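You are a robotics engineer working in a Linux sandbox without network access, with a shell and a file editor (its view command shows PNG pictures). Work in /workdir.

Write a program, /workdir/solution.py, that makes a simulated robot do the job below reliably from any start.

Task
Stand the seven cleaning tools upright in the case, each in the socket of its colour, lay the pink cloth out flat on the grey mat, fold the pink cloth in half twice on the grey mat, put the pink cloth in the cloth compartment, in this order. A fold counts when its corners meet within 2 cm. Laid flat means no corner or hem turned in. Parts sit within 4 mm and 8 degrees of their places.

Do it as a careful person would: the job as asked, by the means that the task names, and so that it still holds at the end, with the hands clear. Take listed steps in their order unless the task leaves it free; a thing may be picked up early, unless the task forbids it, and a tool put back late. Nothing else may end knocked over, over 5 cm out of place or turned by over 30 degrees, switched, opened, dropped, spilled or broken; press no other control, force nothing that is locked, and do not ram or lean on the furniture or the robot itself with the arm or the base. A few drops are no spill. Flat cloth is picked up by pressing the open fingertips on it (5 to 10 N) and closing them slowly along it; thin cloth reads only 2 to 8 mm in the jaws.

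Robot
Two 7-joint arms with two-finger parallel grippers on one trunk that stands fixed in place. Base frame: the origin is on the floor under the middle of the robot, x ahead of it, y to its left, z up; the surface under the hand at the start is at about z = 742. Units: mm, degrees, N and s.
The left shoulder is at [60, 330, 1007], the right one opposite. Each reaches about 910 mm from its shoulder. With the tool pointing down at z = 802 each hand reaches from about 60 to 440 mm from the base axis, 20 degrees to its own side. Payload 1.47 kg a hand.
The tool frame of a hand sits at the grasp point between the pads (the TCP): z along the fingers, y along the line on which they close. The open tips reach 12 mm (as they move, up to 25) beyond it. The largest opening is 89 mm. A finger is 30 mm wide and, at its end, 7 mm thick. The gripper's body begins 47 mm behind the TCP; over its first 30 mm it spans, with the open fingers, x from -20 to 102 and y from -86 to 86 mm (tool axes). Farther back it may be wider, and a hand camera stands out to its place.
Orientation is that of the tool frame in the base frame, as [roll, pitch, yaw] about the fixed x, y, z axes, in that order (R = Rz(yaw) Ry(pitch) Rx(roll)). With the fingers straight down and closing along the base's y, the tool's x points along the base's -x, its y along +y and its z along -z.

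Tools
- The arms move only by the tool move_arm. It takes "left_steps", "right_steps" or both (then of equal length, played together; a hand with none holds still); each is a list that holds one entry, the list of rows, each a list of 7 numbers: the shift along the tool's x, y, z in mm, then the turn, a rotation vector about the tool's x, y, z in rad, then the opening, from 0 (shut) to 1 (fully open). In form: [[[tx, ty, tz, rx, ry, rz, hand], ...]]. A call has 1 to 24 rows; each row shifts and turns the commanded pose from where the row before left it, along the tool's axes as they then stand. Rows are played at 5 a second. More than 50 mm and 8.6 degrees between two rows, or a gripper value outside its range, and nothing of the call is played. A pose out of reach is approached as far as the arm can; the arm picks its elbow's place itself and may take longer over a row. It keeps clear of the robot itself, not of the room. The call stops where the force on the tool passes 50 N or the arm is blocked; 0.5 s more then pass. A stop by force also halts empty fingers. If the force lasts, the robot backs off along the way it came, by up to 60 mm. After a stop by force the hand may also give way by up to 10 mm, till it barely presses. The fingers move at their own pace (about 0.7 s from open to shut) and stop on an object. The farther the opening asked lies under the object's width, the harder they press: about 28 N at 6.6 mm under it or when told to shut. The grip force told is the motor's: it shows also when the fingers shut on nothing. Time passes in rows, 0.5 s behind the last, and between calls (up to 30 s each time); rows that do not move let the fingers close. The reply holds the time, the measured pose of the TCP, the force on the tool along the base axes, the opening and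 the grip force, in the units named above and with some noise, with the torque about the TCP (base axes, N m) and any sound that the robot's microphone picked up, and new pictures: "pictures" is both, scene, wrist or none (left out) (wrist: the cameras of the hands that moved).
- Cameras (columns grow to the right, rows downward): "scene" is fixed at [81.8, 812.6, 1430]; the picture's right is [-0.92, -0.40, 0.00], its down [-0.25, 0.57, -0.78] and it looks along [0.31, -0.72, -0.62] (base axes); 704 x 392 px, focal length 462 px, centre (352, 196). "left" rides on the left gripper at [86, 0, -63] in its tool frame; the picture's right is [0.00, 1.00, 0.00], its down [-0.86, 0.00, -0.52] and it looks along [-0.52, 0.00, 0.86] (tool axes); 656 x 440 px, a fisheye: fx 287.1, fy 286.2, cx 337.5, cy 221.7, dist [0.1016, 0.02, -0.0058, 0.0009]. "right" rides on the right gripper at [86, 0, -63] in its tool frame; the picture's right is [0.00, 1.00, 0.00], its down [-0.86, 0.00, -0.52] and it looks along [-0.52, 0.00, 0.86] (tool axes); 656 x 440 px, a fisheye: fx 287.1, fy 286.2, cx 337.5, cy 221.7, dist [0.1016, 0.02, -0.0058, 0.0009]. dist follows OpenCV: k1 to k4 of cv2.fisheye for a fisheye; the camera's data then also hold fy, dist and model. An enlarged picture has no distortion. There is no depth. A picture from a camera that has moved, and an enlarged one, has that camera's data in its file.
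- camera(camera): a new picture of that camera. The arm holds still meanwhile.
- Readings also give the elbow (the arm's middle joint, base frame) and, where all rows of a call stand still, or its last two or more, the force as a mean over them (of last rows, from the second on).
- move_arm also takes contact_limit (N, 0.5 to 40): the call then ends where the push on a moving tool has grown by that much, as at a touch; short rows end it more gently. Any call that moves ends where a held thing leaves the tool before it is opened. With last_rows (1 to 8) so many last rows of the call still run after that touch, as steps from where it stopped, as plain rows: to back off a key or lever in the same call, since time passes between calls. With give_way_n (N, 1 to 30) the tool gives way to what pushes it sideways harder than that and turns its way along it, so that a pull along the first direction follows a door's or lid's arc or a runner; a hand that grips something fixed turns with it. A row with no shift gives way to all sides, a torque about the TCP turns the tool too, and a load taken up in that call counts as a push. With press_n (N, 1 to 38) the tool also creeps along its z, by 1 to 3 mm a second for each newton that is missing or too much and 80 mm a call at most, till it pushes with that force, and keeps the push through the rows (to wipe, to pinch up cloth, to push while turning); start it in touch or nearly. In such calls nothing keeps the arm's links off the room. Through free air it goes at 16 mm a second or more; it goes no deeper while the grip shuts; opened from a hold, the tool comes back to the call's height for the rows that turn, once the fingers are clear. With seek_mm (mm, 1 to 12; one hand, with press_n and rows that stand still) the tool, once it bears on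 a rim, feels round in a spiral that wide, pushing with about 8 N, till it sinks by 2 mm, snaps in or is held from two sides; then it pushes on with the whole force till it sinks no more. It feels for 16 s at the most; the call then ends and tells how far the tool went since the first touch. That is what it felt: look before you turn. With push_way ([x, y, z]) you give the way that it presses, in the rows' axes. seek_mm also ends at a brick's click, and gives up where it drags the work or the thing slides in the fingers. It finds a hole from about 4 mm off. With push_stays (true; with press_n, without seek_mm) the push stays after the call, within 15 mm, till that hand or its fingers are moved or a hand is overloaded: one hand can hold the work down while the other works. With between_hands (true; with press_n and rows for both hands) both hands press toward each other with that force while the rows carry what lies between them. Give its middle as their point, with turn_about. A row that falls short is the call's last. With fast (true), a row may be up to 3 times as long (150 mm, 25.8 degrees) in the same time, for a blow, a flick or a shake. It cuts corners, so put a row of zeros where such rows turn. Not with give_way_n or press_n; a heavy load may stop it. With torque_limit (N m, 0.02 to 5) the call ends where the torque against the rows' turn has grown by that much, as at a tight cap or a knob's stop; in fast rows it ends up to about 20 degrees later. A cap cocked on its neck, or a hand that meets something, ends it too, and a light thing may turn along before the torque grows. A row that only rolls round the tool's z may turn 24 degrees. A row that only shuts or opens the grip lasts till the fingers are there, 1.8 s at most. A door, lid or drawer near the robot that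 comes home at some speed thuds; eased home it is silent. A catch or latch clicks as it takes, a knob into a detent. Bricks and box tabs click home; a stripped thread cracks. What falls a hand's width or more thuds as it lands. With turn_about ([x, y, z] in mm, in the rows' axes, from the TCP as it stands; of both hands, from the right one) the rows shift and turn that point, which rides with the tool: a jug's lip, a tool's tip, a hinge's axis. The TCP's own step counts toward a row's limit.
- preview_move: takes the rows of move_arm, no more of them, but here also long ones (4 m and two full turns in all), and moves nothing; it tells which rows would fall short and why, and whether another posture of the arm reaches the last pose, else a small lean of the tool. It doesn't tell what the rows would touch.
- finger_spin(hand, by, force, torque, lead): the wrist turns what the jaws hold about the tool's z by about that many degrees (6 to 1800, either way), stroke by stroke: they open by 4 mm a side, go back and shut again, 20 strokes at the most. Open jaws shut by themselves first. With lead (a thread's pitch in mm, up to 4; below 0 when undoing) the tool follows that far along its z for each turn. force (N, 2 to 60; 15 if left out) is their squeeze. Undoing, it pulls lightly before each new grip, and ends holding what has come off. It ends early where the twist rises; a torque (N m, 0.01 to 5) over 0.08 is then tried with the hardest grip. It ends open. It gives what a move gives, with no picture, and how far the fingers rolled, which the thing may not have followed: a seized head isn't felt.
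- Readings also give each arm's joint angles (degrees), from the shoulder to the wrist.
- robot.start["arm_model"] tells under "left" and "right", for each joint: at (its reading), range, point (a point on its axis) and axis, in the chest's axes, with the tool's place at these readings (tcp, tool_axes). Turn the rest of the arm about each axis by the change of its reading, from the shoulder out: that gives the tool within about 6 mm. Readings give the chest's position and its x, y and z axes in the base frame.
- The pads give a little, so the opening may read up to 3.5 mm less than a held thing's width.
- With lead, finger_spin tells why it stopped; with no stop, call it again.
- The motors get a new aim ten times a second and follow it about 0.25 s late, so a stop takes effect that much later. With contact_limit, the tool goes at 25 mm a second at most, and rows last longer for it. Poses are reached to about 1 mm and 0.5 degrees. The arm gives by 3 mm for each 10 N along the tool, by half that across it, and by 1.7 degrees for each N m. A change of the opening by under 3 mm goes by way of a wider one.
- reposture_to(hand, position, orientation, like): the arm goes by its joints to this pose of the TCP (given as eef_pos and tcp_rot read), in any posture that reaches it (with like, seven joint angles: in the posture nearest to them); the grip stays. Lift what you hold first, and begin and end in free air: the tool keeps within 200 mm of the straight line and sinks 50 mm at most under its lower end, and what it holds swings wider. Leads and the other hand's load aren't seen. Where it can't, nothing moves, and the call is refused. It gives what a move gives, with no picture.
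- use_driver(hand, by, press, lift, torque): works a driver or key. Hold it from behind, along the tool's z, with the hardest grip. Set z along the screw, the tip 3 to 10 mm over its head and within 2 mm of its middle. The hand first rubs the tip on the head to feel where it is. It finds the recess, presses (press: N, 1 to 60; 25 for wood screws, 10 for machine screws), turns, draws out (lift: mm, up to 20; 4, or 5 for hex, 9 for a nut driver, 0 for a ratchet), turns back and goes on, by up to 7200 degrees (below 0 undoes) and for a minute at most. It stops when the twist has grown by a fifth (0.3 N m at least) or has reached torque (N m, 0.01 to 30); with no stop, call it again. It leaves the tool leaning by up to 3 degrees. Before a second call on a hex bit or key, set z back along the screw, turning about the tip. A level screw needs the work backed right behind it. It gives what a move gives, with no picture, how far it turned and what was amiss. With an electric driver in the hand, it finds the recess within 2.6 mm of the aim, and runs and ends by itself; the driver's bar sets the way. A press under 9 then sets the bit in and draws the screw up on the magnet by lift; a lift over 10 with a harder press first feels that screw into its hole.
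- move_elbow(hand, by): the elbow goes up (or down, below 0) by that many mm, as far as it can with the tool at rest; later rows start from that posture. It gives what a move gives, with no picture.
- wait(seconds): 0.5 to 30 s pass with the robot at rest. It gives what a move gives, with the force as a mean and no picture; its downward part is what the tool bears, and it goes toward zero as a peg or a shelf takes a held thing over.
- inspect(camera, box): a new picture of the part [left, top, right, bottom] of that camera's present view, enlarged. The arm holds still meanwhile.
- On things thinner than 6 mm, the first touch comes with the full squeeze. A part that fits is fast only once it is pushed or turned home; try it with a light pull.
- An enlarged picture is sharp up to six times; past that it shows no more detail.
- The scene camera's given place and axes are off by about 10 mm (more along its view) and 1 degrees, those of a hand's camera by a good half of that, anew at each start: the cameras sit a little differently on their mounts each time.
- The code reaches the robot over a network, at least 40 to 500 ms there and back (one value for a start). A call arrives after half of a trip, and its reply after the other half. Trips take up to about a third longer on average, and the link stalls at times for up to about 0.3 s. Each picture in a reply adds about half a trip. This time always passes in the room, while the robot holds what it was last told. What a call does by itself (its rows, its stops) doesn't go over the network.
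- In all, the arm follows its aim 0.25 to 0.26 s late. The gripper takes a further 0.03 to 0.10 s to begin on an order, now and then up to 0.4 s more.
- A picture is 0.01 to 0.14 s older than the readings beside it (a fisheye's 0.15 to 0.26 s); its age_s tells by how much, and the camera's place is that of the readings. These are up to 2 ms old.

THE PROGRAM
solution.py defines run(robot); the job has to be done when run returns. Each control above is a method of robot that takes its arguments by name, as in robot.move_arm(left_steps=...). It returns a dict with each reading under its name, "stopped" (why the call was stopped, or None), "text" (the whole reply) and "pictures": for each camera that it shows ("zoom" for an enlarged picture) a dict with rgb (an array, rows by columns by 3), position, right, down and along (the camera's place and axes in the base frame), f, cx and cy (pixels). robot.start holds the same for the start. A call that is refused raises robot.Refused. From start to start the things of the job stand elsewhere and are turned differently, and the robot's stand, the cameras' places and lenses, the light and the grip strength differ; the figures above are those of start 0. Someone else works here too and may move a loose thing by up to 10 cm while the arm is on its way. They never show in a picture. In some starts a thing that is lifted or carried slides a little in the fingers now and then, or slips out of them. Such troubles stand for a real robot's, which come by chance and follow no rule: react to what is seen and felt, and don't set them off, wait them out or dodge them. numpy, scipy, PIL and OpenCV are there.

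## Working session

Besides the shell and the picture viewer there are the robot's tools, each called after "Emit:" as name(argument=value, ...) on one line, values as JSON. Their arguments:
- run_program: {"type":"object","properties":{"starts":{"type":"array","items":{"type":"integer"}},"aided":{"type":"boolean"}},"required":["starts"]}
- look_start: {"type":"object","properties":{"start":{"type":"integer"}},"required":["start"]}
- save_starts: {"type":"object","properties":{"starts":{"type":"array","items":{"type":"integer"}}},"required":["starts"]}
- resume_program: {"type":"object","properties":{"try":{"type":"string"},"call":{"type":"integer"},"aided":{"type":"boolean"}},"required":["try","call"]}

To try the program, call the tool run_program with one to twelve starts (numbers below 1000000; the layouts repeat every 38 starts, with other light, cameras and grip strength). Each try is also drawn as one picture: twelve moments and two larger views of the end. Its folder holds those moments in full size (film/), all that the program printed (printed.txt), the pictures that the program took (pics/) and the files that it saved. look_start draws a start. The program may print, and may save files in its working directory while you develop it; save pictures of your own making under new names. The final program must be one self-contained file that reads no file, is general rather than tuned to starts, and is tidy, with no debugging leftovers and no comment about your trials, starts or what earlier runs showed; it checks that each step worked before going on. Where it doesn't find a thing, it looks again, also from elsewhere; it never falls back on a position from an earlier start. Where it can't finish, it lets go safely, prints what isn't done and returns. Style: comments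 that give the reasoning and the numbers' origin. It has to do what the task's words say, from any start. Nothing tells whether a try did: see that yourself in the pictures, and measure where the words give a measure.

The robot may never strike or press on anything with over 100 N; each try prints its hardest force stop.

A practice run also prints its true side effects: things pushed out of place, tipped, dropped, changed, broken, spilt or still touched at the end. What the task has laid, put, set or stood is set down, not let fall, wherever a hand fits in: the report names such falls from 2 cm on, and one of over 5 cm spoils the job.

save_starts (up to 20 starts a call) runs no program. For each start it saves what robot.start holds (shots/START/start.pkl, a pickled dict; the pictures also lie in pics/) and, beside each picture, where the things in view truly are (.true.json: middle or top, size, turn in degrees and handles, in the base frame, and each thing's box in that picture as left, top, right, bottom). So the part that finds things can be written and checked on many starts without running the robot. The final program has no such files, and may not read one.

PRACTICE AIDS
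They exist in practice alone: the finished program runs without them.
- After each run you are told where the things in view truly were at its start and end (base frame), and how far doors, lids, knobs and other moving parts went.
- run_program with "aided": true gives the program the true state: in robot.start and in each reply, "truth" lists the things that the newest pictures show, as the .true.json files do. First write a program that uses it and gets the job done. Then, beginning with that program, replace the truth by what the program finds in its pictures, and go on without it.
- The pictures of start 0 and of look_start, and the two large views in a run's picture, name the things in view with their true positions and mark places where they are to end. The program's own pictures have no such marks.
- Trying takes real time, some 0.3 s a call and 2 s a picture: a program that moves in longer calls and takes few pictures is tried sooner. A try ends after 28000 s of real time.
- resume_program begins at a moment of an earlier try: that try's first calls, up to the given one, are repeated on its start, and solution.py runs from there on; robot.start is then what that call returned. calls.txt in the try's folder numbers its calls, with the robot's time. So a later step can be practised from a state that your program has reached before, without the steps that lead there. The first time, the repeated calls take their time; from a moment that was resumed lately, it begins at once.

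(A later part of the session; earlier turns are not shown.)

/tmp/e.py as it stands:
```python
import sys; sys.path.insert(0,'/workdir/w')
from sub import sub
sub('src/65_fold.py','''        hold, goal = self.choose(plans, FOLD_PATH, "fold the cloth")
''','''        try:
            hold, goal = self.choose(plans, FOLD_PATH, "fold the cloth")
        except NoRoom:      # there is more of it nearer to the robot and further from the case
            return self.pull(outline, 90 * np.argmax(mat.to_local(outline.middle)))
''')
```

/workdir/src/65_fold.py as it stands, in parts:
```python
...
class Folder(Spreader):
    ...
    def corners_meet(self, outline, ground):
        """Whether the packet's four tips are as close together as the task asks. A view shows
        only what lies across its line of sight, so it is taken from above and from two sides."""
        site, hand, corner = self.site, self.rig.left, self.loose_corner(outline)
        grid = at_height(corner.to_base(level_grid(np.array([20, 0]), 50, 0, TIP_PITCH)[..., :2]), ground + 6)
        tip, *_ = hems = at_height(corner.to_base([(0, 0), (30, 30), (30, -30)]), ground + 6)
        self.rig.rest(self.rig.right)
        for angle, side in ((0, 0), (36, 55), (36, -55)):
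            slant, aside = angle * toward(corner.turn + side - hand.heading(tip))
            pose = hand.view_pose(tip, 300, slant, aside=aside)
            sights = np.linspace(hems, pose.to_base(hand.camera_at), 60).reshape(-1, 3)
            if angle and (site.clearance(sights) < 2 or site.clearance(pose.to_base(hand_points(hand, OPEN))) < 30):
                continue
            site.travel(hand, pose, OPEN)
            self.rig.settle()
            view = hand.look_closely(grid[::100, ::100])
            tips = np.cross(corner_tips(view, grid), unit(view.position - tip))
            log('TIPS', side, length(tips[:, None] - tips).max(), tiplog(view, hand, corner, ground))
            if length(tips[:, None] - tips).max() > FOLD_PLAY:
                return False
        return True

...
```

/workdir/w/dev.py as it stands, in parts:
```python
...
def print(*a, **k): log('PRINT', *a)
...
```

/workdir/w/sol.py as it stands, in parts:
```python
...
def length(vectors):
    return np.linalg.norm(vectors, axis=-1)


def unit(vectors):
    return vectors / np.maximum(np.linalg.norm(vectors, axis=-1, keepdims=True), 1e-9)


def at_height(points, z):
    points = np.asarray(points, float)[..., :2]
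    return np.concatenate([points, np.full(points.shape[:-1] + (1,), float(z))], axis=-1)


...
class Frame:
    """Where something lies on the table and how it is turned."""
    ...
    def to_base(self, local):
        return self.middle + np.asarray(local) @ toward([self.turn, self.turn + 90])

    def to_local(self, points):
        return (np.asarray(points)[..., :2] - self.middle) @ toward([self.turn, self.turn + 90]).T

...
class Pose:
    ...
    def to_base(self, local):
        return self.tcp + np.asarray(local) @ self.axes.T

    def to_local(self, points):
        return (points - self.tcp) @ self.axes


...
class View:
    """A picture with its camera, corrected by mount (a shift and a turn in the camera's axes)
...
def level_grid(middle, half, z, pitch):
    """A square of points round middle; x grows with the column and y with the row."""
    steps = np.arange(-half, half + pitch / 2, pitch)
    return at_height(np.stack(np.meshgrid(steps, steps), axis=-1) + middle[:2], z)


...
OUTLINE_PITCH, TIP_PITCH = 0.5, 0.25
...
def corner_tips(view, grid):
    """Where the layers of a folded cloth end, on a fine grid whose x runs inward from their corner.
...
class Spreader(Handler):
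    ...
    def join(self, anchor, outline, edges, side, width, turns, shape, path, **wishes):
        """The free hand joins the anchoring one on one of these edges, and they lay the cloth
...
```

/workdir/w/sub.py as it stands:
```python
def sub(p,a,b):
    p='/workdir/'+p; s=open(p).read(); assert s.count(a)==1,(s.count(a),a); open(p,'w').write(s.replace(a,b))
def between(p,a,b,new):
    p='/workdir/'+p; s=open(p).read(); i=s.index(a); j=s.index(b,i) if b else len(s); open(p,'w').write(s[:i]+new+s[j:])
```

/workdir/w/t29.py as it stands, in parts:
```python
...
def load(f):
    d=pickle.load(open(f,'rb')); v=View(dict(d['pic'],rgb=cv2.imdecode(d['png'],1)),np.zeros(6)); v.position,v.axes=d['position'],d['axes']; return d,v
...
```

```bash
cd /workdir; ls runs/100_start311/n*.png runs/099_start268/n*.png runs/100_start309/n*.png runs/100_start313/n*.png runs/100_start315/n*.png runs/100_start307/n*.png runs/100_start311/c*.png runs/099_start268/c*.png 2>/dev/null | tr '\n' ' '; grep -h -E "\] (fold \[|stow )" runs/100_*/log.txt | cut -c1-110; grep -n -E "^(COMPARTMENT|CASE_|MAT_|TABLE_|CLOTH)" src/*.py; ls runs/100_start311/*.png | tr '\n' ' ' | sed 's/runs.100_start311.//g'; grep -n "def corner_tips" -B3 -A48 src/50_clothsee.py
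```

```text
runs/099_start268/c0219.png runs/099_start268/n0272.png runs/099_start268/n0276.png runs/099_start268/n0280.png runs/100_start307/n0464.png runs/100_start309/n0763.png runs/100_start311/c0384.png runs/100_start311/c0663.png runs/100_start311/n0434.png runs/100_start311/n0712.png runs/100_start311/n0716.png runs/100_start311/n0720.png runs/100_start313/n0490.png runs/100_start313/n0494.png runs/100_start313/n0498.png runs/100_start315/n0439.png runs/100_start315/n0443.png runs/100_start315/n0447.png [731 1220s] fold [  8.  -76.5] 180 1 [12, 12] 0.0
[481 792s] fold [-52.  -76.5] 180 1 [12, 11] 9.0
[325 536s] fold [-52.  -76.5] 180 1 [12, 12] 6.0
[391 661s] stow [1] [671. 285.] -50.36 140.13 45.0 1 [np.float64(0.0)] [np.float64(0.0), np.float64(0.0), np.f
[342 569s] fold [-52.  -76.5] 180 1 [12, 12] 15.0
[408 697s] stow [1] [665.  307.6] -42.42 -123.24 -135.0 1 [np.float64(0.0)] [np.float64(0.0), np.float64(0.0),
[339 610s] fold [-52.  -76.5] 180 1 [12, 12] 15.0
[405 747s] stow [1] [719.9 249.4] -51.49 124.42 45.0 1 [np.float64(0.0)] [np.float64(0.0), np.float64(0.0), np
[601 1181s] fold [-52.  -76.5] 180 1 [12, 12] 15.0
[639 1257s] fold [-52.  -76.5] 180 1 [12, 12] 15.0
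[704 1394s] stow [1] [720.  249.2] -45.7 124.42 45.0 1 [np.float64(0.0)] [np.float64(0.0), np.float64(0.0), np
[347 548s] fold [-12.  -76.5] 180 1 [12, 12] 3.0
[514 873s] fold [-32.  -76.5] 180 1 [12, 12] 0.0
[796 1390s] fold [-32.  -76.5] 180 1 [12, 12] 0.0
[322 542s] fold [-52.  -76.5] 180 1 [12, 12] 15.0
[388 672s] stow [1] [619.2 244.7] -47.42 -138.79 -45.0 1 [np.float64(0.0)] [np.float64(0.0), np.float64(0.0), 
[603 1081s] fold [-52.  -76.5] 180 1 [12, 12] 15.0
[667 1208s] stow [1] [619.1 244.6] -46.63 -138.78 -45.0 1 [np.float64(0.0)] [np.float64(0.0), np.float64(0.0),
[409 772s] fold [-52.  -76.5] 180 1 [11, 11] 12.0
[376 635s] fold [-52.  -76.5] 180 1 [11, 12] 6.0
[444 760s] stow [1] [577.  218.1] -52.2 -119.05 -45.0 1 [np.float64(0.0)] [np.float64(0.0), np.float64(0.0), n
[339 659s] fold [-52.  -76.5] 180 1 [12, 12] 9.0
[405 804s] stow [1] [681.3 278. ] -49.76 -242.31 -135.0 1 [np.float64(0.0)] [np.float64(0.0), np.float64(0.0),
[324 505s] fold [-52.  -76.5] 180 1 [12, 12] 15.0
[390 621s] stow [1] [751.8 428.4] -50.14 -230.25 -135.0 1 [np.float64(0.0)] [np.float64(0.0), np.float64(0.0),
src/10_base.py:22:TABLE_Z = 740.0
src/10_base.py:23:MAT_Z = 742.0
src/10_base.py:24:MAT_SIZE = np.array([380.0, 360.0])
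src/10_base.py:25:TABLE_FROM_MAT = np.array([[-210.0, -192.0], [320.0, 650.0]])     # its corners; a wall is behind
src/10_base.py:26:CASE_SIZE = np.array([298.0, 188.0])
src/10_base.py:27:CASE_TOP = 770.0
src/10_base.py:28:CASE_FLOOR = 746.0
src/10_base.py:29:COMPARTMENT_AT = np.array([55.0, 0.0])     # in the case's axes, x along its length
src/10_base.py:30:COMPARTMENT_SIZE = 180.0
src/10_base.py:33:CLOTH_SIZE = 275.0                  # as it lies; it stretches to 280
src/10_base.py:35:CLOTH_HUE = 335.0
b0384.png b0663.png c0384.png c0663.png film.png k0408.png k0687.png m0375.png m0379.png m0383.png m0654.png m0658.png m0662.png n0434.png n0712.png n0716.png n0720.png o0217.png o0221.png o0248.png o0267.png o0288.png o0305.png o0322.png o0355.png o0370.png o0430.png o0458.png o0462.png o0487.png o0500.png o0504.png o0529.png o0548.png o0569.png o0586.png o0603.png o0635.png o0649.png o0708.png s0411.png s0689.png t0360.png t0640.png 16-                              4 * (blue - green - 0.06 * excess), 2 * (red - blue) + 0.3 * excess])
17-
18-
19:def corner_tips(view, grid):
20-    """Where the layers of a folded cloth end, on a fine grid whose x runs inward from their corner.
21-    The top layer fills the largest wedge that no edge crosses; others show where they jut out."""
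22-    x, y, _ = np.moveaxis(level_grid(np.zeros(2), 22, 0, TIP_PITCH), -1, 0)
23-    disc = cv2.getStructuringElement(cv2.MORPH_ELLIPSE, (int(10 / TIP_PITCH) + 1,) * 2)
24-    pink = cv2.medianBlur(view.resample(pinkness(view), grid), 5) > 4
25-    light = np.log(view.resample(view.rgb.sum(axis=2), grid) + 30)
26-    plain = pink
27-    for along, across in ((x + y, x - y), (x - y, x + y)):
28-        # A hem makes a sharp step of 4 % or more; the wider kernel takes out gradual shading.
29-        narrow, wide = (across * np.exp(-(along / 3.5) ** 2 - (across / width) ** 2) / width ** 3 for width in (0.85, 2))
30-        plain = plain & (np.abs(cv2.filter2D(light, -1, (narrow - wide) / (narrow - wide)[across > 0].sum())) < 0.04)
31-    wedges = cv2.filter2D(np.float32(~plain), -1, np.float32(np.abs(y) <= 0.7 * (x - 0.5))) * TIP_PITCH ** 2 < 2
32-    wedges[len(wedges) // 2, -1] = True
33-    # Cloth fills half of a disc round a point on its edge, and much less round a tip.
34-    solid = cv2.morphologyEx(pink.astype(np.float32), cv2.MORPH_CLOSE, disc)
35-    shares = cv2.filter2D(solid, -1, disc / disc.sum())
36-    inner = cv2.erode(np.float32(view.shows(grid)), disc, borderValue=0) * solid > 0
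37-    tips = [np.argmin(np.argwhere(inner)[:, ::-1] @ toward(turn)) for turn in (-25, 0, 25) if inner.any()]
38-    return np.r_[grid[inner][tips], grid[inner & (shares < 0.39)], [grid[peak(wedges.T)[::-1]]]]
39-
40-
41-@dataclass
42-class Corner:
43-    """A sharp, jutting point of the cloth's outline."""
44-    along: float            # how far round the outline it is
45-    at: np.ndarray
46-    sides: np.ndarray       # unit vectors away from the point, forward and back along the outline
47-    runs: np.ndarray        # how far the outline keeps about straight along each of them
48-    blunt: float            # how far the outline stays behind the point where the sides meet
49-    height: float
50-
51-    @property
52-    def angle(self):
53-        return np.degrees(np.arccos(np.clip(self.sides[0] @ self.sides[1], -1, 1)))
54-
55-    @property
56-    def promise(self):
57-        """From 0 to 1: how much this looks like one of the cloth's own corners, lying free.
58-        Those are sharp and square with straight hems, where a fold is rounded and raised."""
59-        return (np.exp(-((self.angle - 88) / 25) ** 2 - (self.blunt / 1.6) ** 2 - (self.height / 8) ** 2)
60-                * np.sqrt(np.prod(np.clip(self.runs / 45, 0, 1))))
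61-
62-
63-class Outline:
64-    """The cloth's outline, anticlockwise, as it falls on the level z that the cloth lies on."""
65-
66-    def __init__(self, points, z=MAT_Z):
67-        self.points, self.z = points, z
```

```bash
cd /workdir/runs; python3 ../w/mont.py 4 440 100_start311/o0370.png 100_start311/s0411.png 100_start311/o0430.png 100_start311/n0434.png 099_start268/n0272.png 099_start268/n0276.png 100_start309/n0763.png 100_start307/n0464.png 100_start313/n0490.png 100_start313/n0494.png 100_start315/n0439.png 100_start315/n0443.png
```

```text
Traceback (most recent call last):
  File "/workdir/runs/../w/mont.py", line 24, in <module>
    mont([f for s in sys.argv[3:] for f in expand(s)],'w/a.png',int(sys.argv[1]),int(sys.argv[2]))
    ~~~~^^^^^^^^^^^^^^^^^^^^^^^^^^^^^^^^^^^^^^^^^^^^^^^^^^^^^^^^^^^^^^^^^^^^^^^^^^^^^^^^^^^^^^^^^^
  File "/workdir/runs/../w/mont.py", line 15, in mont
    M.save(out)
    ~~~~~~^^^^^
FileNotFoundError: [Errno 2] No such file or directory: 'w/a.png'
```

View /workdir/w/a.png

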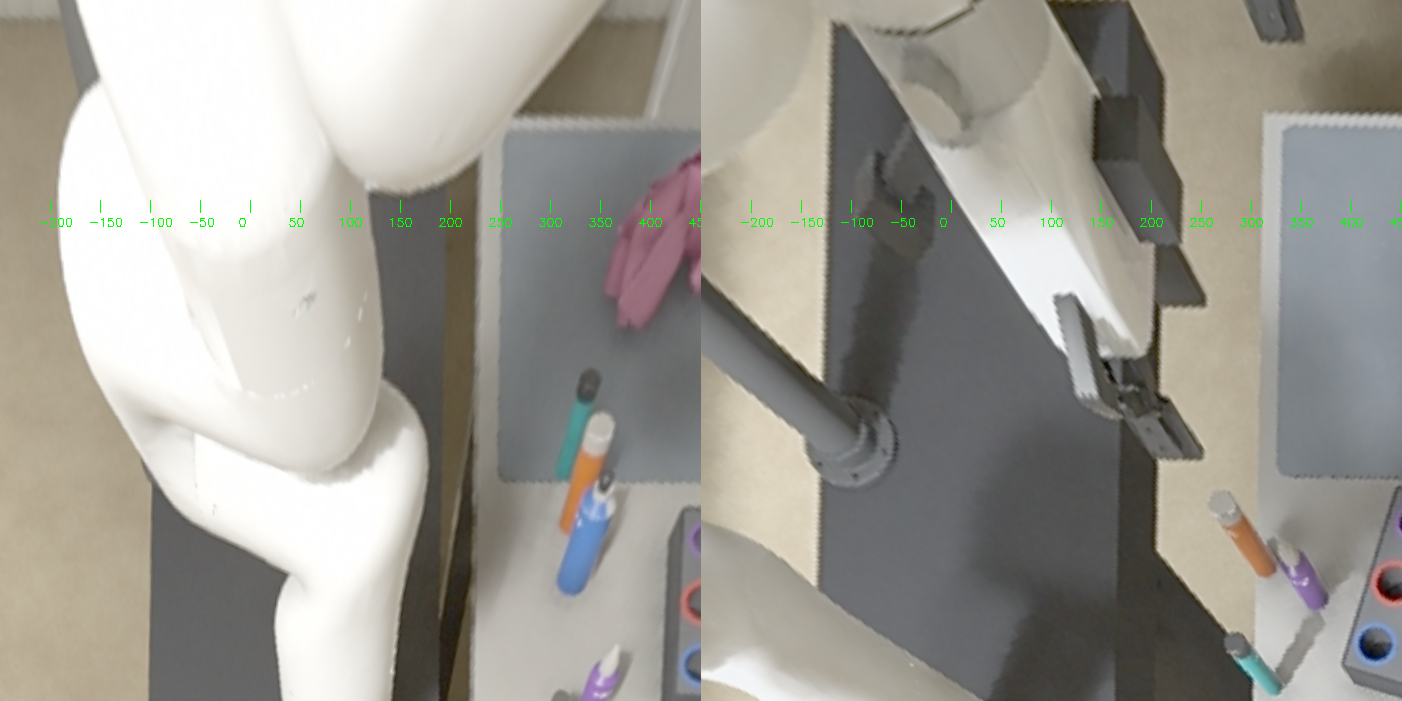

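```bash
cd /workdir; R=runs; python3 w/mont.py 4 440 $R/100_start311/o0370.png $R/100_start311/s0411.png $R/100_start311/o0430.png $R/100_start311/n0434.png $R/099_start268/n0272.png $R/099_start268/n0276.png $R/100_start309/n0763.png $R/100_start307/n0464.png $R/100_start313/n0490.png $R/100_start313/n0494.png $R/100_start315/n0439.png $R/100_start315/n0443.png
```

```text
(no output)
```

View /workdir/w/a.png

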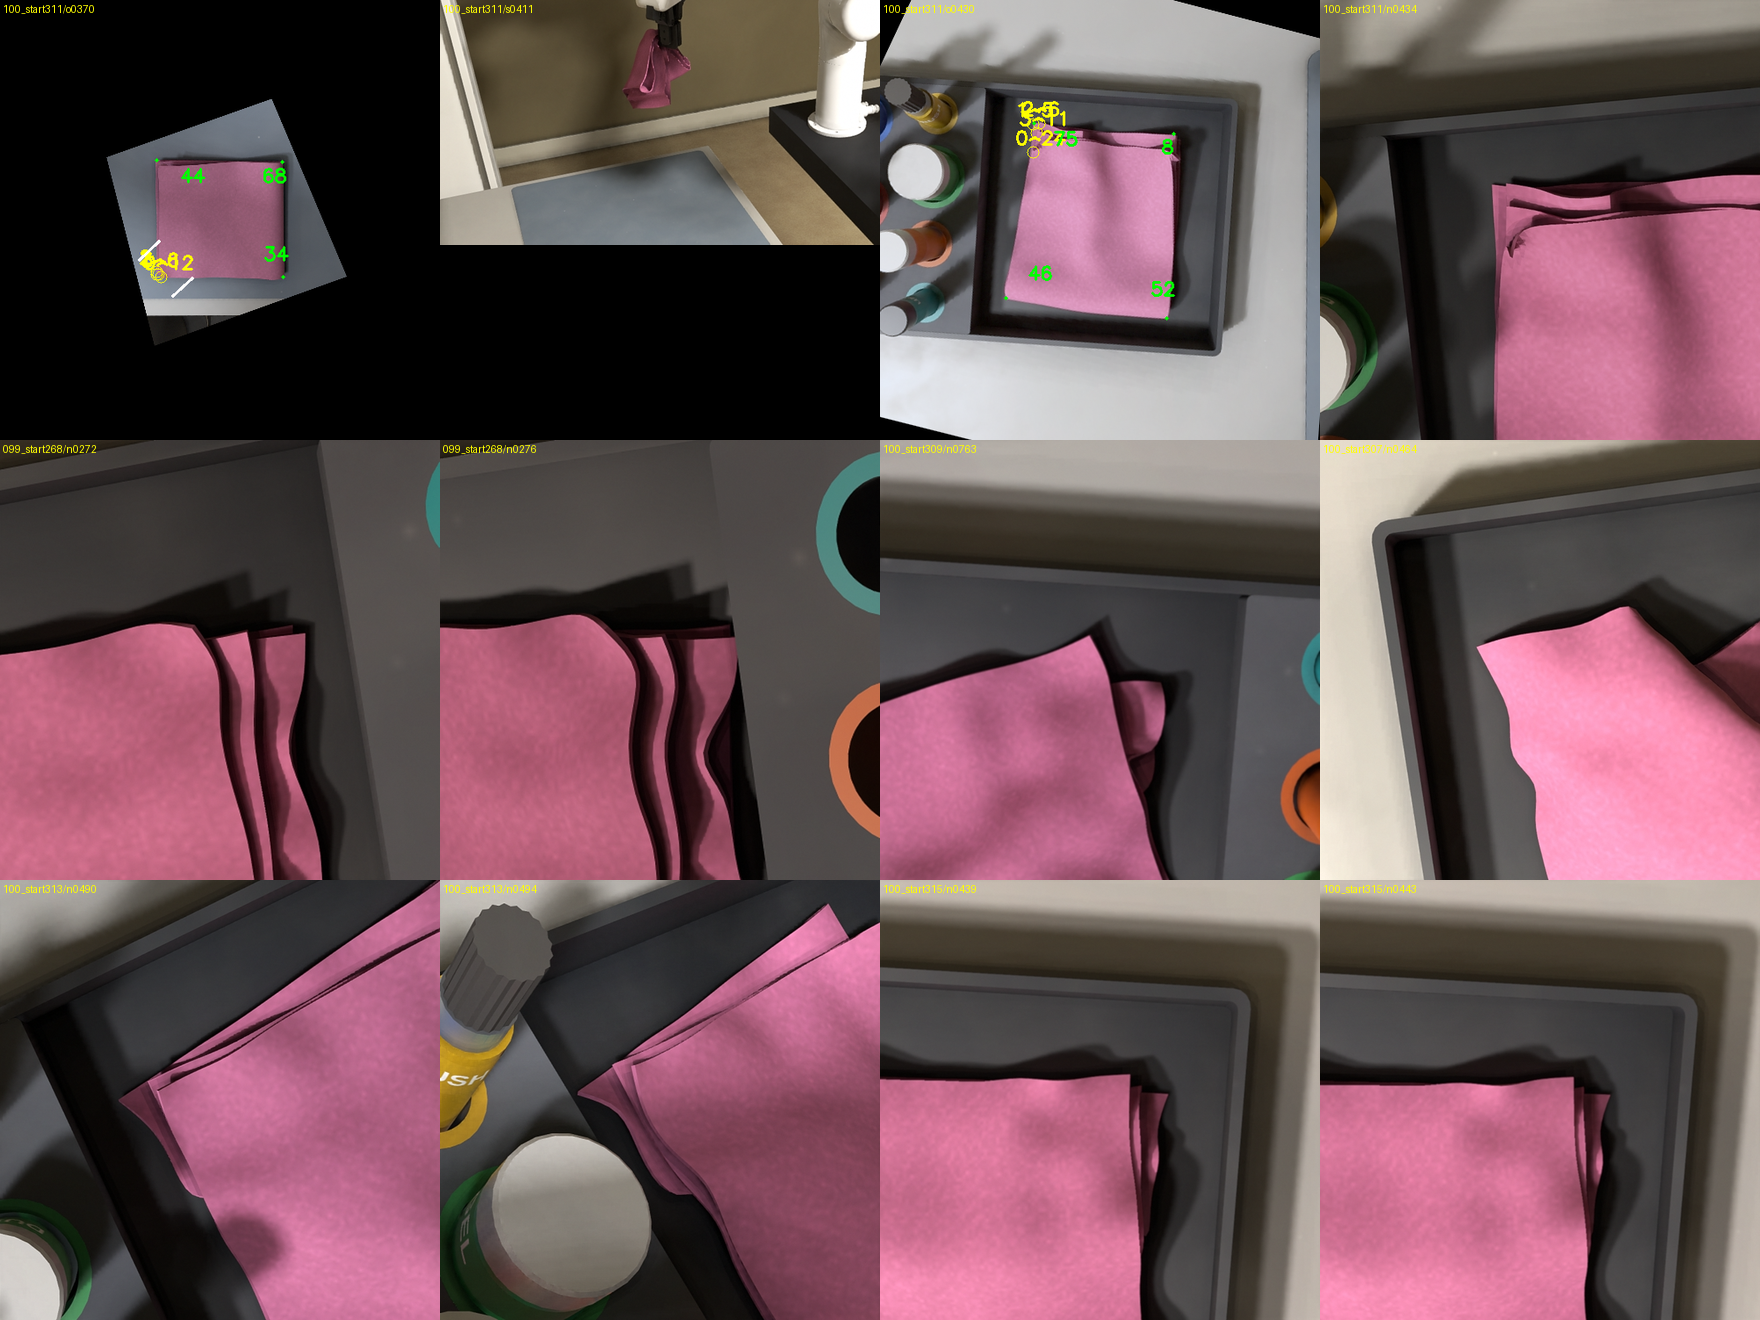

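```bash
cd /workdir; cat w/e.py; grep -v '  \. ' runs/101_*/log.txt | cut -c1-200; grep -v '  \. ' runs/088_*/log.txt | grep ST | cut -c1-200; tail -40 runs/088_start72/solution.py | cut -c1-220
```

```text
TPATH=((172,290,-40),(172,185,-40),(155,140,-35),(100,85,-25),(35,38,-10),(0,20,0))
def run(robot):
    site=resumed(robot,*cfg(robot)); f=Folder(site); rig=site.rig; hand=rig.left; case=site.case
    def photo(p):
        rig.rest(rig.right); rig.move(hand.to(hand.view_pose(at_height(p,755),260,20),OPEN)); rig.settle(); shot(hand.look_closely(level_grid(p,95,755,95)),'z')
    def side():
        T=hand.tip; sceneshot(site,np.array([T+[90,90,50],T-[90,90,-50],T+[90,90,-150],T-[90,90,150]])); shot(hand.look(),'z')
    try:
        o=f.look(); f.trails=[180,90]; ex=site.mat.middle[0]-210; E=Frame(np.array([ex,0.]),0)
        a=o.mid_side(o.side_before(0)); layers(site,'start',E); rig.rest(rig.right)
        fr=Frame(a.to_base((42,0)),a.turn); log('ST',a,o.quad)
        p=Pose.putting(finger_reach(70)*UP,at_height(fr.middle,MAT_Z+5),fr.turn)
        site.travel(hand,p+60*UP,70); f.press({hand:p},DRAW); layers(site,'pressed',E)
        way=ex-OVERHANG-a.middle[0]
        for sh in (0.2,0.8):
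            rig.move(hand.to(hand.pose+np.array([way*sh,0,0]),stride=5),press_n=DRAW); layers(site,'drag',E)
        rig.move(hand.to(hand.pose+20*UP,stride=8),hand.to(hand.pose+90*UP)); layers(site,'free',E); photo(np.array([ex+40,a.middle[1]]))
        C=ctruth(); y=np.median(C[:,1])-24
        sp=Pose.putting(TIP,np.array([ex-3,y,MAT_Z]),-90,65*toward(5))
        f.scoop(hand,sp); layers(site,'scooped %.1f'%hand.gap,E); side()
        frame=Frame(np.array([ex-3,y]),-42); hold=Hold(frame,{hand:Pose.putting(TIP,at_height(frame.middle,MAT_Z),-90,25*toward(0))})
        plans=[]
        for dg in (45,-45,135,-135):
            tr=case.turn+dg+3; goal=Frame(case.to_base(COMPARTMENT_AT)-55*toward(tr),tr)
            plans.append((abs(dg)/180+sum(shortfall(hold.ideal(goal,*s)) for s in TPATH)/40,hold,goal))
        hold,goal=f.choose(plans,TPATH,'x'); log('ST goal',goal.turn-case.turn,hold.leaning,[shortfall(hold.ideal(goal,*s)) for s in TPATH])
        rig.move(hand.to(sp+15*UP,stride=8),hand.to(Pose.putting(TIP,at_height(frame.to_base((30,0)),MAT_Z+70),-90,np.array([25,20])),stride=15),*(together(hold.at(frame,0.6*b,*r),stride=20) for b,*r in TPATH[2::-1]))
        rig.settle(); layers(site,'hang %.1f'%hand.gap,frame); side()
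        f.lay(hold,goal,TPATH); layers(site,'laid',goal); side()
        p=hand.pose; rig.move(hand.to(gap=16,rows=3),hand.to(p+-45*p.axes[:,2],stride=6),hand.to(p+-45*p.axes[:,2]+60*UP)); rig.settle(); layers(site,'released',goal); photo(goal.to_base((55,0)))
    except Exception:
        log(traceback.format_exc())
[10 615s] outline area 0.23 open 0.24 top 771.0 truth [[351, -92, 753], [349, -92, 743], [351, -92, 745], [353, -93, 748]]
[11 615s] ST start 10 [[49, -92, 1], [51, -92, 3], [53, -93, 6], [51, -92, 11]] 25.0
[12 618s] ST Frame(middle=array([ 344.9, -161.6]), turn=-0.235169556837186) [[ 339.5 -232.2]
 [ 469.3 -230.3]
 [ 474.1  -93.9]
 [ 349.4  -91. ]]
[18 628s] ST pressed 16 [[49, -92, 1], [51, -92, 3], [53, -94, 11], [52, -95, 17]] 27.0
[20 629s] ST drag 20 [[49, -92, 1], [46, -92, 3], [43, -94, 10], [41, -96, 19]] 30.0
[22 632s] ST drag 67 [[50, -93, 1], [36, -91, 1], [16, -93, 0], [-16, -105, 9]] 45.0
[24 634s] ST free 72 [[49, -93, 1], [35, -92, 1], [15, -94, 0], [-18, -119, -4]] 42.0
[30 645s] Traceback (most recent call last):
  File "solution.py", line 2624, in run
    f.scoop(hand,sp); layers(site,'scooped %.1f'%hand.gap,E); side()
    ~~~~~~~^^^^^^^^^
  File "solution.py", line 2522, in g
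    r = f(*a, **k); _safe(after, r, *a, **k); return r
  File "solution.py", line 2284, in scoop
    self.rig.move(*(hand.to(station(*place, 62), stride=12) for place in ((BITE + 15, -30), (5, -30), (2, -8), (0, 0))),
    ~~~~~~~~~~~~~^^^^^^^^^^^^^^^^^^^^^^^^^^^^^^^^^^^^^^^^^^^^^^^^^^^^^^^^^^^^^^^^^^^^^^^^^^^^^^^^^^^^^^^^^^^^^^^^^^^^^^^
                  hand.to(station(0, 0, 0), 0, rows=6), hand.to(rows=2))
                  ^^^^^^^^^^^^^^^^^^^^^^^^^^^^^^^^^^^^^^^^^^^^^^^^^^^^^^
  File "solution.py", line 457, in move
    raise FellShort(f"the {hand.name} arm fell short")
<run_path>.FellShort: the left arm fell short

[24 636s] ST before 10 [[-23, -1, 1], [-22, 0, 3], [-20, 1, 6], [-21, 0, 11]] 25.0
[41 668s] ST laid 13 [[-18, 0, 16], [-22, 2, 18], [-15, 1, 29], [-17, -1, 25]] 43.0
[44 671s] ST released 33 [[-21, 6, 1], [-24, 23, 11], [-13, 8, 29], [-19, 0, 34]] 50.0
[54 685s] ST pat66 41 [[-24, -6, 1], [-25, 22, 4], [-19, 12, 24], [-17, -2, 37]] 40.0
[59 691s] ST pat42 34 [[-24, -12, 1], [-27, 22, 6], [-23, 6, 11], [-20, -3, 13]] 27.0
[64 697s] ST pat18 36 [[-24, -14, 1], [-27, 22, 7], [-23, 6, 8], [-21, -3, 10]] 27.0
[69 702s] ST pat-4 36 [[-25, -12, 1], [-28, 24, 6], [-24, 8, 6], [-23, -2, 7]] 27.0
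[80 719s] ST stroked 22 [[-47, -3, 1], [-40, 15, 1], [-52, 2, 15], [-46, -4, 5]] 34.0
    else: site.rig.robot.camera(camera='scene')
    C=ctruth(); log(name,'max',max(cspread()[0],default=0),np.c_[goal.to_local(C),C[:,2]-742].round().astype(int).tolist(),'top',TRUTH['pink cloth']['top_z']-742)
_pre(Handler,'lay',lambda s,hold,g,path:path==PACKET_PATH and (_HOLD.__setitem__(0,(hold,g)),rel(s.site,'hang',hold.frame,list(hold.poses))))
_hook(Handler,'lay',lambda r,s,hold,g,path:path==FOLD_PATH and rel(s.site,'ONCE',g))
_hook(Folder,'fold_once',lambda r,s,o:rel(s.site,'FOLDED',s.site.mat))
_hook(Folder,'scoop',lambda r,s,p:(rel(s.site,'scooped %.1f'%s.rig.right.gap,s.site.mat),shot(s.rig.right.look())))
_hook(Folder,'fold_again',lambda r,s,o:rel(s.site,'FOLDED',s.site.mat))
_hook(Folder,'tuck_in',lambda r,s:log('STOWED',r,cspread(),(s.site.case.to_local(ctruth())-COMPARTMENT_AT).round().tolist()))
def tipshot(h): pass
def _limit(s,*a):
    if _SIM[0]>LIMIT: raise TimeoutError
_pre(Folder,'spread',_limit); _pre(Folder,'draw_out',_limit)
LIMIT=9999
_hook(Folder,'pat',lambda r,s,h,fr,*a:a or rel(s.site,'PATTED',s.site.mat))
def _hang(s,hold,g,path):
    if path==PACKET_PATH: s.rig.settle(); keep(s.rig.left.look(),s.rig.left,'h')
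_pre(Handler,'lay',_hang)
def run(robot):
    site=resumed(robot,*cfg(robot)); f=Folder(site); rig=site.rig; hand=rig.left
    def photo(goal):
        rig.move(hand.to(hand.view_pose(at_height(goal.to_base((25,0)),755),230,25),OPEN)); rig.settle(); shot(hand.look_closely(level_grid(goal.to_base((35,0)),65,755,65)),'z')
    old=Folder.pat
    def pat(s,hold,goal,ground=MAT_Z):
        if ground==MAT_Z:
            old(s,hold,goal); return layers(site,'before',goal)
        layers(site,'released',goal); photo(goal)
        path=[(b,0) for b in (66,42,18,-4)]
        h=s.fingertips(goal,CASE_FLOOR,path)
        for hd,pose in h.at(goal,path[0][0],50).items(): site.travel(hd,pose,0)
        for st in path:
            poses=h.at(goal,*st); s.press(poses,DRAW); rig.move(together(poses,35,stride=10)); layers(site,'pat%d'%st[0],goal)
        rig.move(together(poses,90)); photo(goal)
        for hd,pose in h.at(goal,70,50).items(): site.travel(hd,pose,0)
        s.stroke(h,((70,30),(70,7),(-15,7))); layers(site,'stroked',goal); photo(goal)
    Folder.pat=pat
    _hook(Handler,'lay',lambda r,s,h,g,p:layers(site,'laid',g))
    try:
        o=f.look(); f.trails=[180,90]; f.stow(o)
    except Exception:
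        log(traceback.format_exc())
```

```bash
cd /workdir; n=$(grep -n "    def stow" runs/087_start72/solution.py | cut -d: -f1); sed -n "$n,$((n+42))p" runs/087_start72/solution.py | cut -c1-200; grep -n -E "^(PACKET|CORNER|STOW)" runs/087_start72/solution.py
```

```text
    def stow(self, outline):
        """The fingers stand on the mat either side of the packet's loose corner, so they gather
        up all four layers just where these have to stay together. Hanging from there, it is laid
        down along a diagonal of the compartment."""
        self.rig.rest(self.rig.right)
        self.site.check_case(self.rig.left)
        case = self.site.case
        corner = max(outline.quad, key=lambda point: point @ toward(self.trails).sum(axis=0))
        turn = bearing(outline.quad.mean(axis=0) - corner)
        frame = Frame(corner + PACKET_BITE * toward(turn), turn)
        options = [(-tilt / 6, Pose.putting(TIP, at_height(frame.middle, MAT_Z + corner_drop(tilt)), yaw, tilt * toward(turn)))
                   for tilt in (-3, -12, -22, -32) for yaw in (turn, turn + 180)]
        pinches = [(cost - hand.side / 2, poses) for hand in self.rig.hands for cost, poses in self.pinches({hand: options}, PACKET_GAP)]
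        plans = []
        for (cost, poses), diagonal in itertools.product(pinches, (45, -45, 135, -135)):
            hold, trail = Hold(frame, poses), case.turn + diagonal
            goal = Frame(case.to_base(COMPARTMENT_AT) - (96 - PACKET_BITE) * toward(trail), trail)
            with suppress(Setback):
                strain = sum(shortfall(hold.ideal(goal, *station)) for station in PACKET_PATH)
                plans.append((cost + abs(diagonal) / 180 + strain / 40, hold, goal))
        hold, goal = self.choose(plans, PACKET_PATH, "put the cloth away")
        log('stow', [h.side for h in hold.poses], case.middle, hold.frame.turn, goal.turn, goal.turn - case.turn, hold.leaning, [length(p.lean) for p in hold.poses.values()], [shortfall(hold.ideal(goa
        self.hover(hold, outline, PACKET_GAP)
        self.pat(hold, frame)
        self.pinch(hold.at(frame, height=finger_reach(PACKET_GAP) - TIP[2]), slide=at_height(PACKET_BITE * toward(turn), 0))
        self.rig.move(*(together(hold.at(frame, 0.6 * back, *rest), stride=25) for back, *rest in PACKET_PATH[-3::-1]))
        self.lay(hold, goal, PACKET_PATH)
        self.release(hold.poses)
        self.pat(hold, goal, CASE_FLOOR)

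    def tuck_in(self):
        """Tells whether the packet is in its compartment, after pushing in what rests on the wall."""
        rig, case, hand = self.rig, self.site.case, self.rig.left
        compartment = Frame(case.to_base(COMPARTMENT_AT), case.turn)
        for _ in range(4):
            rig.rest(rig.right)
            rig.move(hand.to(hand.view_pose(at_height(compartment.middle, CASE_FLOOR), 330, above=18), OPEN))
            rig.settle()
            outline = Outline.seen(hand.look_closely(level_grid(compartment.middle, 130, CASE_TOP, 130)), compartment.middle, 160, CASE_TOP)
            if outline is None:
                return False
            local = compartment.to_local(outline.points)
            index, axis = peak(np.abs(local))
2065:PACKET_PATH = ((145, 285, -42), (145, 168, -42), (130, 125, -37), (82, 68, -27), (28, 25, -12), (0, 7, -2))
2071:PACKET_GAP, PACKET_BITE = 84.0, 24.0
```

```bash
cd /workdir; cat > w/t40.py <<'E'
import sys,glob,pickle,re
def log(*a): pass
exec(''.join(open(f).read() for f in sorted(glob.glob('/workdir/src/*.py'))))
np.set_printoptions(precision=0,suppress=True,linewidth=200)
mx=lambda P:length(P[:,None]-P).max()
for f in sorted(glob.glob('/workdir/runs/099_*/[mn]0*.pkl')+glob.glob('/workdir/runs/1[01]*/[mn][0-9]*.pkl')):
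    d=pickle.load(open(f,'rb')); pic=dict(d['pic'],rgb=cv2.imdecode(d['png'],1)); v=View(pic,np.zeros(6),d['white']); v.position,v.axes=d['position'],d['axes']
    if 'at' not in d: continue
    c=Frame(np.array(d['at'])[:2],d['out']-180); z=d['z']; tip=at_height(c.middle,z+6)
    ang=np.degrees(np.arccos(unit(v.position-tip)[2]))
    if ang>22: continue
    grid=at_height(c.to_base(level_grid(np.array([20,0]),50,0,TIP_PITCH)[...,:2]),z+6)
    T=c.to_local(corner_tips(v,grid)); C=d['truth']; C=C[np.argsort(C[:,2])]; L=np.c_[c.to_local(C),C[:,2]-z]
    fan=max(T-T[-1],key=length); drag=unit(fan)*min(length(fan)-4,15) if length(fan)>12 else 0*fan
    A=L+np.outer([0,1/3,2/3,1],np.r_[drag,0])
    print(f[14:].replace('start',''),'a%2d'%ang,'meas %2d true %2d'%(mx(T),mx(L)),'toperr',T[-1]-L[3,:2],'O-b %4.1f'%(L[0,0]-T[:,0].min()),'quad-b %4.1f'%L[0,0],'lat %3d %3d'%(L[0,1],L[0,1]-(T[:,1].min()+T[:,1].max())/2),'fan',fan,'->%d'%mx(A) if length(drag) else '')
E
python3 w/t40.py
```

```text
099_268/m0203.pkl a 0 meas  2 true 10 toperr [1. 1.] O-b -1.5 quad-b -2.5 lat   0   0 fan [-1.  3.] 
099_268/m0207.pkl a16 meas  4 true 10 toperr [2. 0.] O-b -0.2 quad-b -2.5 lat   0   0 fan [-4.  3.] 
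099_268/n0272.pkl a 0 meas 26 true 28 toperr [ 1. -1.] O-b  1.3 quad-b -3.5 lat   3   7 fan [-16.  22.] ->19
099_270/m0238.pkl a 0 meas  2 true  8 toperr [2. 1.] O-b  5.2 quad-b  4.9 lat   0   0 fan [-0.  2.] 
099_270/m0242.pkl a16 meas  3 true  8 toperr [3. 1.] O-b  6.2 quad-b  4.9 lat   0  -1 fan [-3.  1.] 
099_270/n0335.pkl a 1 meas 16 true 17 toperr [ 2. -1.] O-b  3.2 quad-b -0.0 lat  -5  -7 fan [-1. 15.] ->20
099_270/n0344.pkl a18 meas 17 true 17 toperr [ 4. -1.] O-b  3.2 quad-b -0.0 lat  -5  -6 fan [-3. 14.] ->20
099_273/m0220.pkl a 0 meas  8 true 11 toperr [-1. -0.] O-b  3.9 quad-b  0.4 lat  -1   0 fan [-3. -7.] 
099_273/m0224.pkl a16 meas  9 true 11 toperr [ 2. -1.] O-b  4.4 quad-b  0.4 lat  -1   0 fan [-7. -6.] 
099_273/n0284.pkl a 0 meas 10 true 12 toperr [ 3. -2.] O-b  0.1 quad-b -2.7 lat  -3  -3 fan [-8.  5.] 
099_276/m0234.pkl a 1 meas  4 true  7 toperr [ 0. -3.] O-b  5.2 quad-b  2.5 lat   1   2 fan [-0.  4.] 
099_276/m0238.pkl a16 meas  4 true  7 toperr [ 0. -3.] O-b  6.2 quad-b  2.5 lat   1   2 fan [-1.  4.] 
099_276/n0334.pkl a 0 meas 14 true 13 toperr [ 7. -7.] O-b -1.1 quad-b -2.3 lat   0   0 fan [-9. 11.] ->16
099_276/n0342.pkl a20 meas 13 true 13 toperr [ 9. -4.] O-b -1.1 quad-b -2.3 lat   0  -1 fan [-11.   8.] ->15
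099_281/m0216.pkl a 1 meas  6 true 13 toperr [ 0. -1.] O-b  1.1 quad-b  0.1 lat  -2  -2 fan [ 0. -5.] 
099_281/m0220.pkl a16 meas  6 true 13 toperr [ 3. -1.] O-b  2.3 quad-b  0.1 lat  -2  -1 fan [-3. -5.] 
099_281/n0283.pkl a 0 meas  6 true 13 toperr [ 3. -0.] O-b -0.4 quad-b -1.9 lat  -1  -2 fan [-6.  2.] 
099_281/n0291.pkl a12 meas  6 true 13 toperr [4. 1.] O-b -0.4 quad-b -1.9 lat  -1  -2 fan [-7.  0.] 
100_305/m0533.pkl a 1 meas 19 true 33 toperr [0. 2.] O-b  1.1 quad-b  8.8 lat  -4  -8 fan [ -7. -14.] ->32
100_306/m0377.pkl a 1 meas  8 true 11 toperr [1. 1.] O-b -0.0 quad-b  5.7 lat  -5  -3 fan [-2. -8.] 
100_306/n0441.pkl a 1 meas  5 true  9 toperr [ 2. -2.] O-b  1.4 quad-b -2.8 lat   0   0 fan [-5.  3.] 
100_307/m0395.pkl a 0 meas  2 true 19 toperr [-0. -2.] O-b  7.8 quad-b 12.1 lat  10  11 fan [1. 2.] 
100_307/n0464.pkl a 0 meas 43 true 31 toperr [5. 3.] O-b 43.9 quad-b 27.6 lat  -6  17 fan [ -2. -43.] ->34
100_309/m0391.pkl a 2 meas 14 true 16 toperr [2. 1.] O-b -0.2 quad-b  8.6 lat  -7  -5 fan [ -3. -10.] 
100_309/m0690.pkl a 2 meas  8 true 15 toperr [3. 1.] O-b -1.6 quad-b  4.7 lat   0   1 fan [-5.  7.] 
100_309/n0763.pkl a 2 meas 30 true 31 toperr [2. 1.] O-b  7.0 quad-b 14.5 lat  19  16 fan [-2. 28.] ->27
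100_310/m0400.pkl a 2 meas  8 true 25 toperr [2. 2.] O-b  0.2 quad-b  9.7 lat   1  -4 fan [-2. -5.] 
100_310/m0847.pkl a 2 meas 16 true 26 toperr [ 0. -0.] O-b  1.2 quad-b 13.0 lat  14   6 fan [-2. 16.] ->24
100_311/m0375.pkl a 0 meas  6 true 12 toperr [1. 0.] O-b -0.7 quad-b  2.3 lat   2   0 fan [-4.  6.] 
100_311/m0654.pkl a 1 meas  6 true  5 toperr [1. 2.] O-b  1.6 quad-b  4.8 lat   2  -1 fan [-1.  5.] 
100_311/n0434.pkl a 0 meas 20 true 31 toperr [-3. 10.] O-b  0.6 quad-b -7.1 lat   0   0 fan [-20.   2.] ->24
100_311/n0712.pkl a 0 meas  7 true 13 toperr [ 1. -2.] O-b  1.2 quad-b -5.6 lat  -2   1 fan [-5.  5.] 
100_311/n0720.pkl a20 meas 11 true 13 toperr [ 2. -3.] O-b  2.2 quad-b -5.6 lat  -2   0 fan [-7.  9.] 
100_312/m0460.pkl a 0 meas 22 true 22 toperr [-0.  1.] O-b  4.9 quad-b 16.2 lat  12   6 fan [ 3. 21.] ->15
100_313/m0430.pkl a 0 meas  6 true 15 toperr [ 2. -1.] O-b -0.3 quad-b  1.2 lat  -2   0 fan [-6. -3.] 
100_313/n0490.pkl a 0 meas 12 true 53 toperr [ 2. -2.] O-b 38.5 quad-b 30.0 lat  30  33 fan [-12.  -4.] ->55
100_314/m0391.pkl a 1 meas  3 true  7 toperr [0. 1.] O-b  4.0 quad-b  5.8 lat  -2  -3 fan [-0.  2.] 
100_314/n0454.pkl a 0 meas 10 true 11 toperr [4. 0.] O-b -1.0 quad-b -8.2 lat  -1   0 fan [-10.  -0.] 
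100_314/n0458.pkl a18 meas 11 true 11 toperr [5. 2.] O-b -0.2 quad-b -8.2 lat  -1   0 fan [-11.  -3.] 
100_315/m0375.pkl a 1 meas  4 true  8 toperr [-0.  0.] O-b -0.0 quad-b  1.2 lat  -1  -2 fan [-1. -5.] 
100_315/n0439.pkl a 0 meas 16 true 20 toperr [ 3. -0.] O-b -0.3 quad-b -1.6 lat   7   6 fan [-6. 15.] ->18
100_315/n0443.pkl a 6 meas 15 true 20 toperr [3. 1.] O-b -0.8 quad-b -1.6 lat   7   6 fan [-8. 13.] ->19
```

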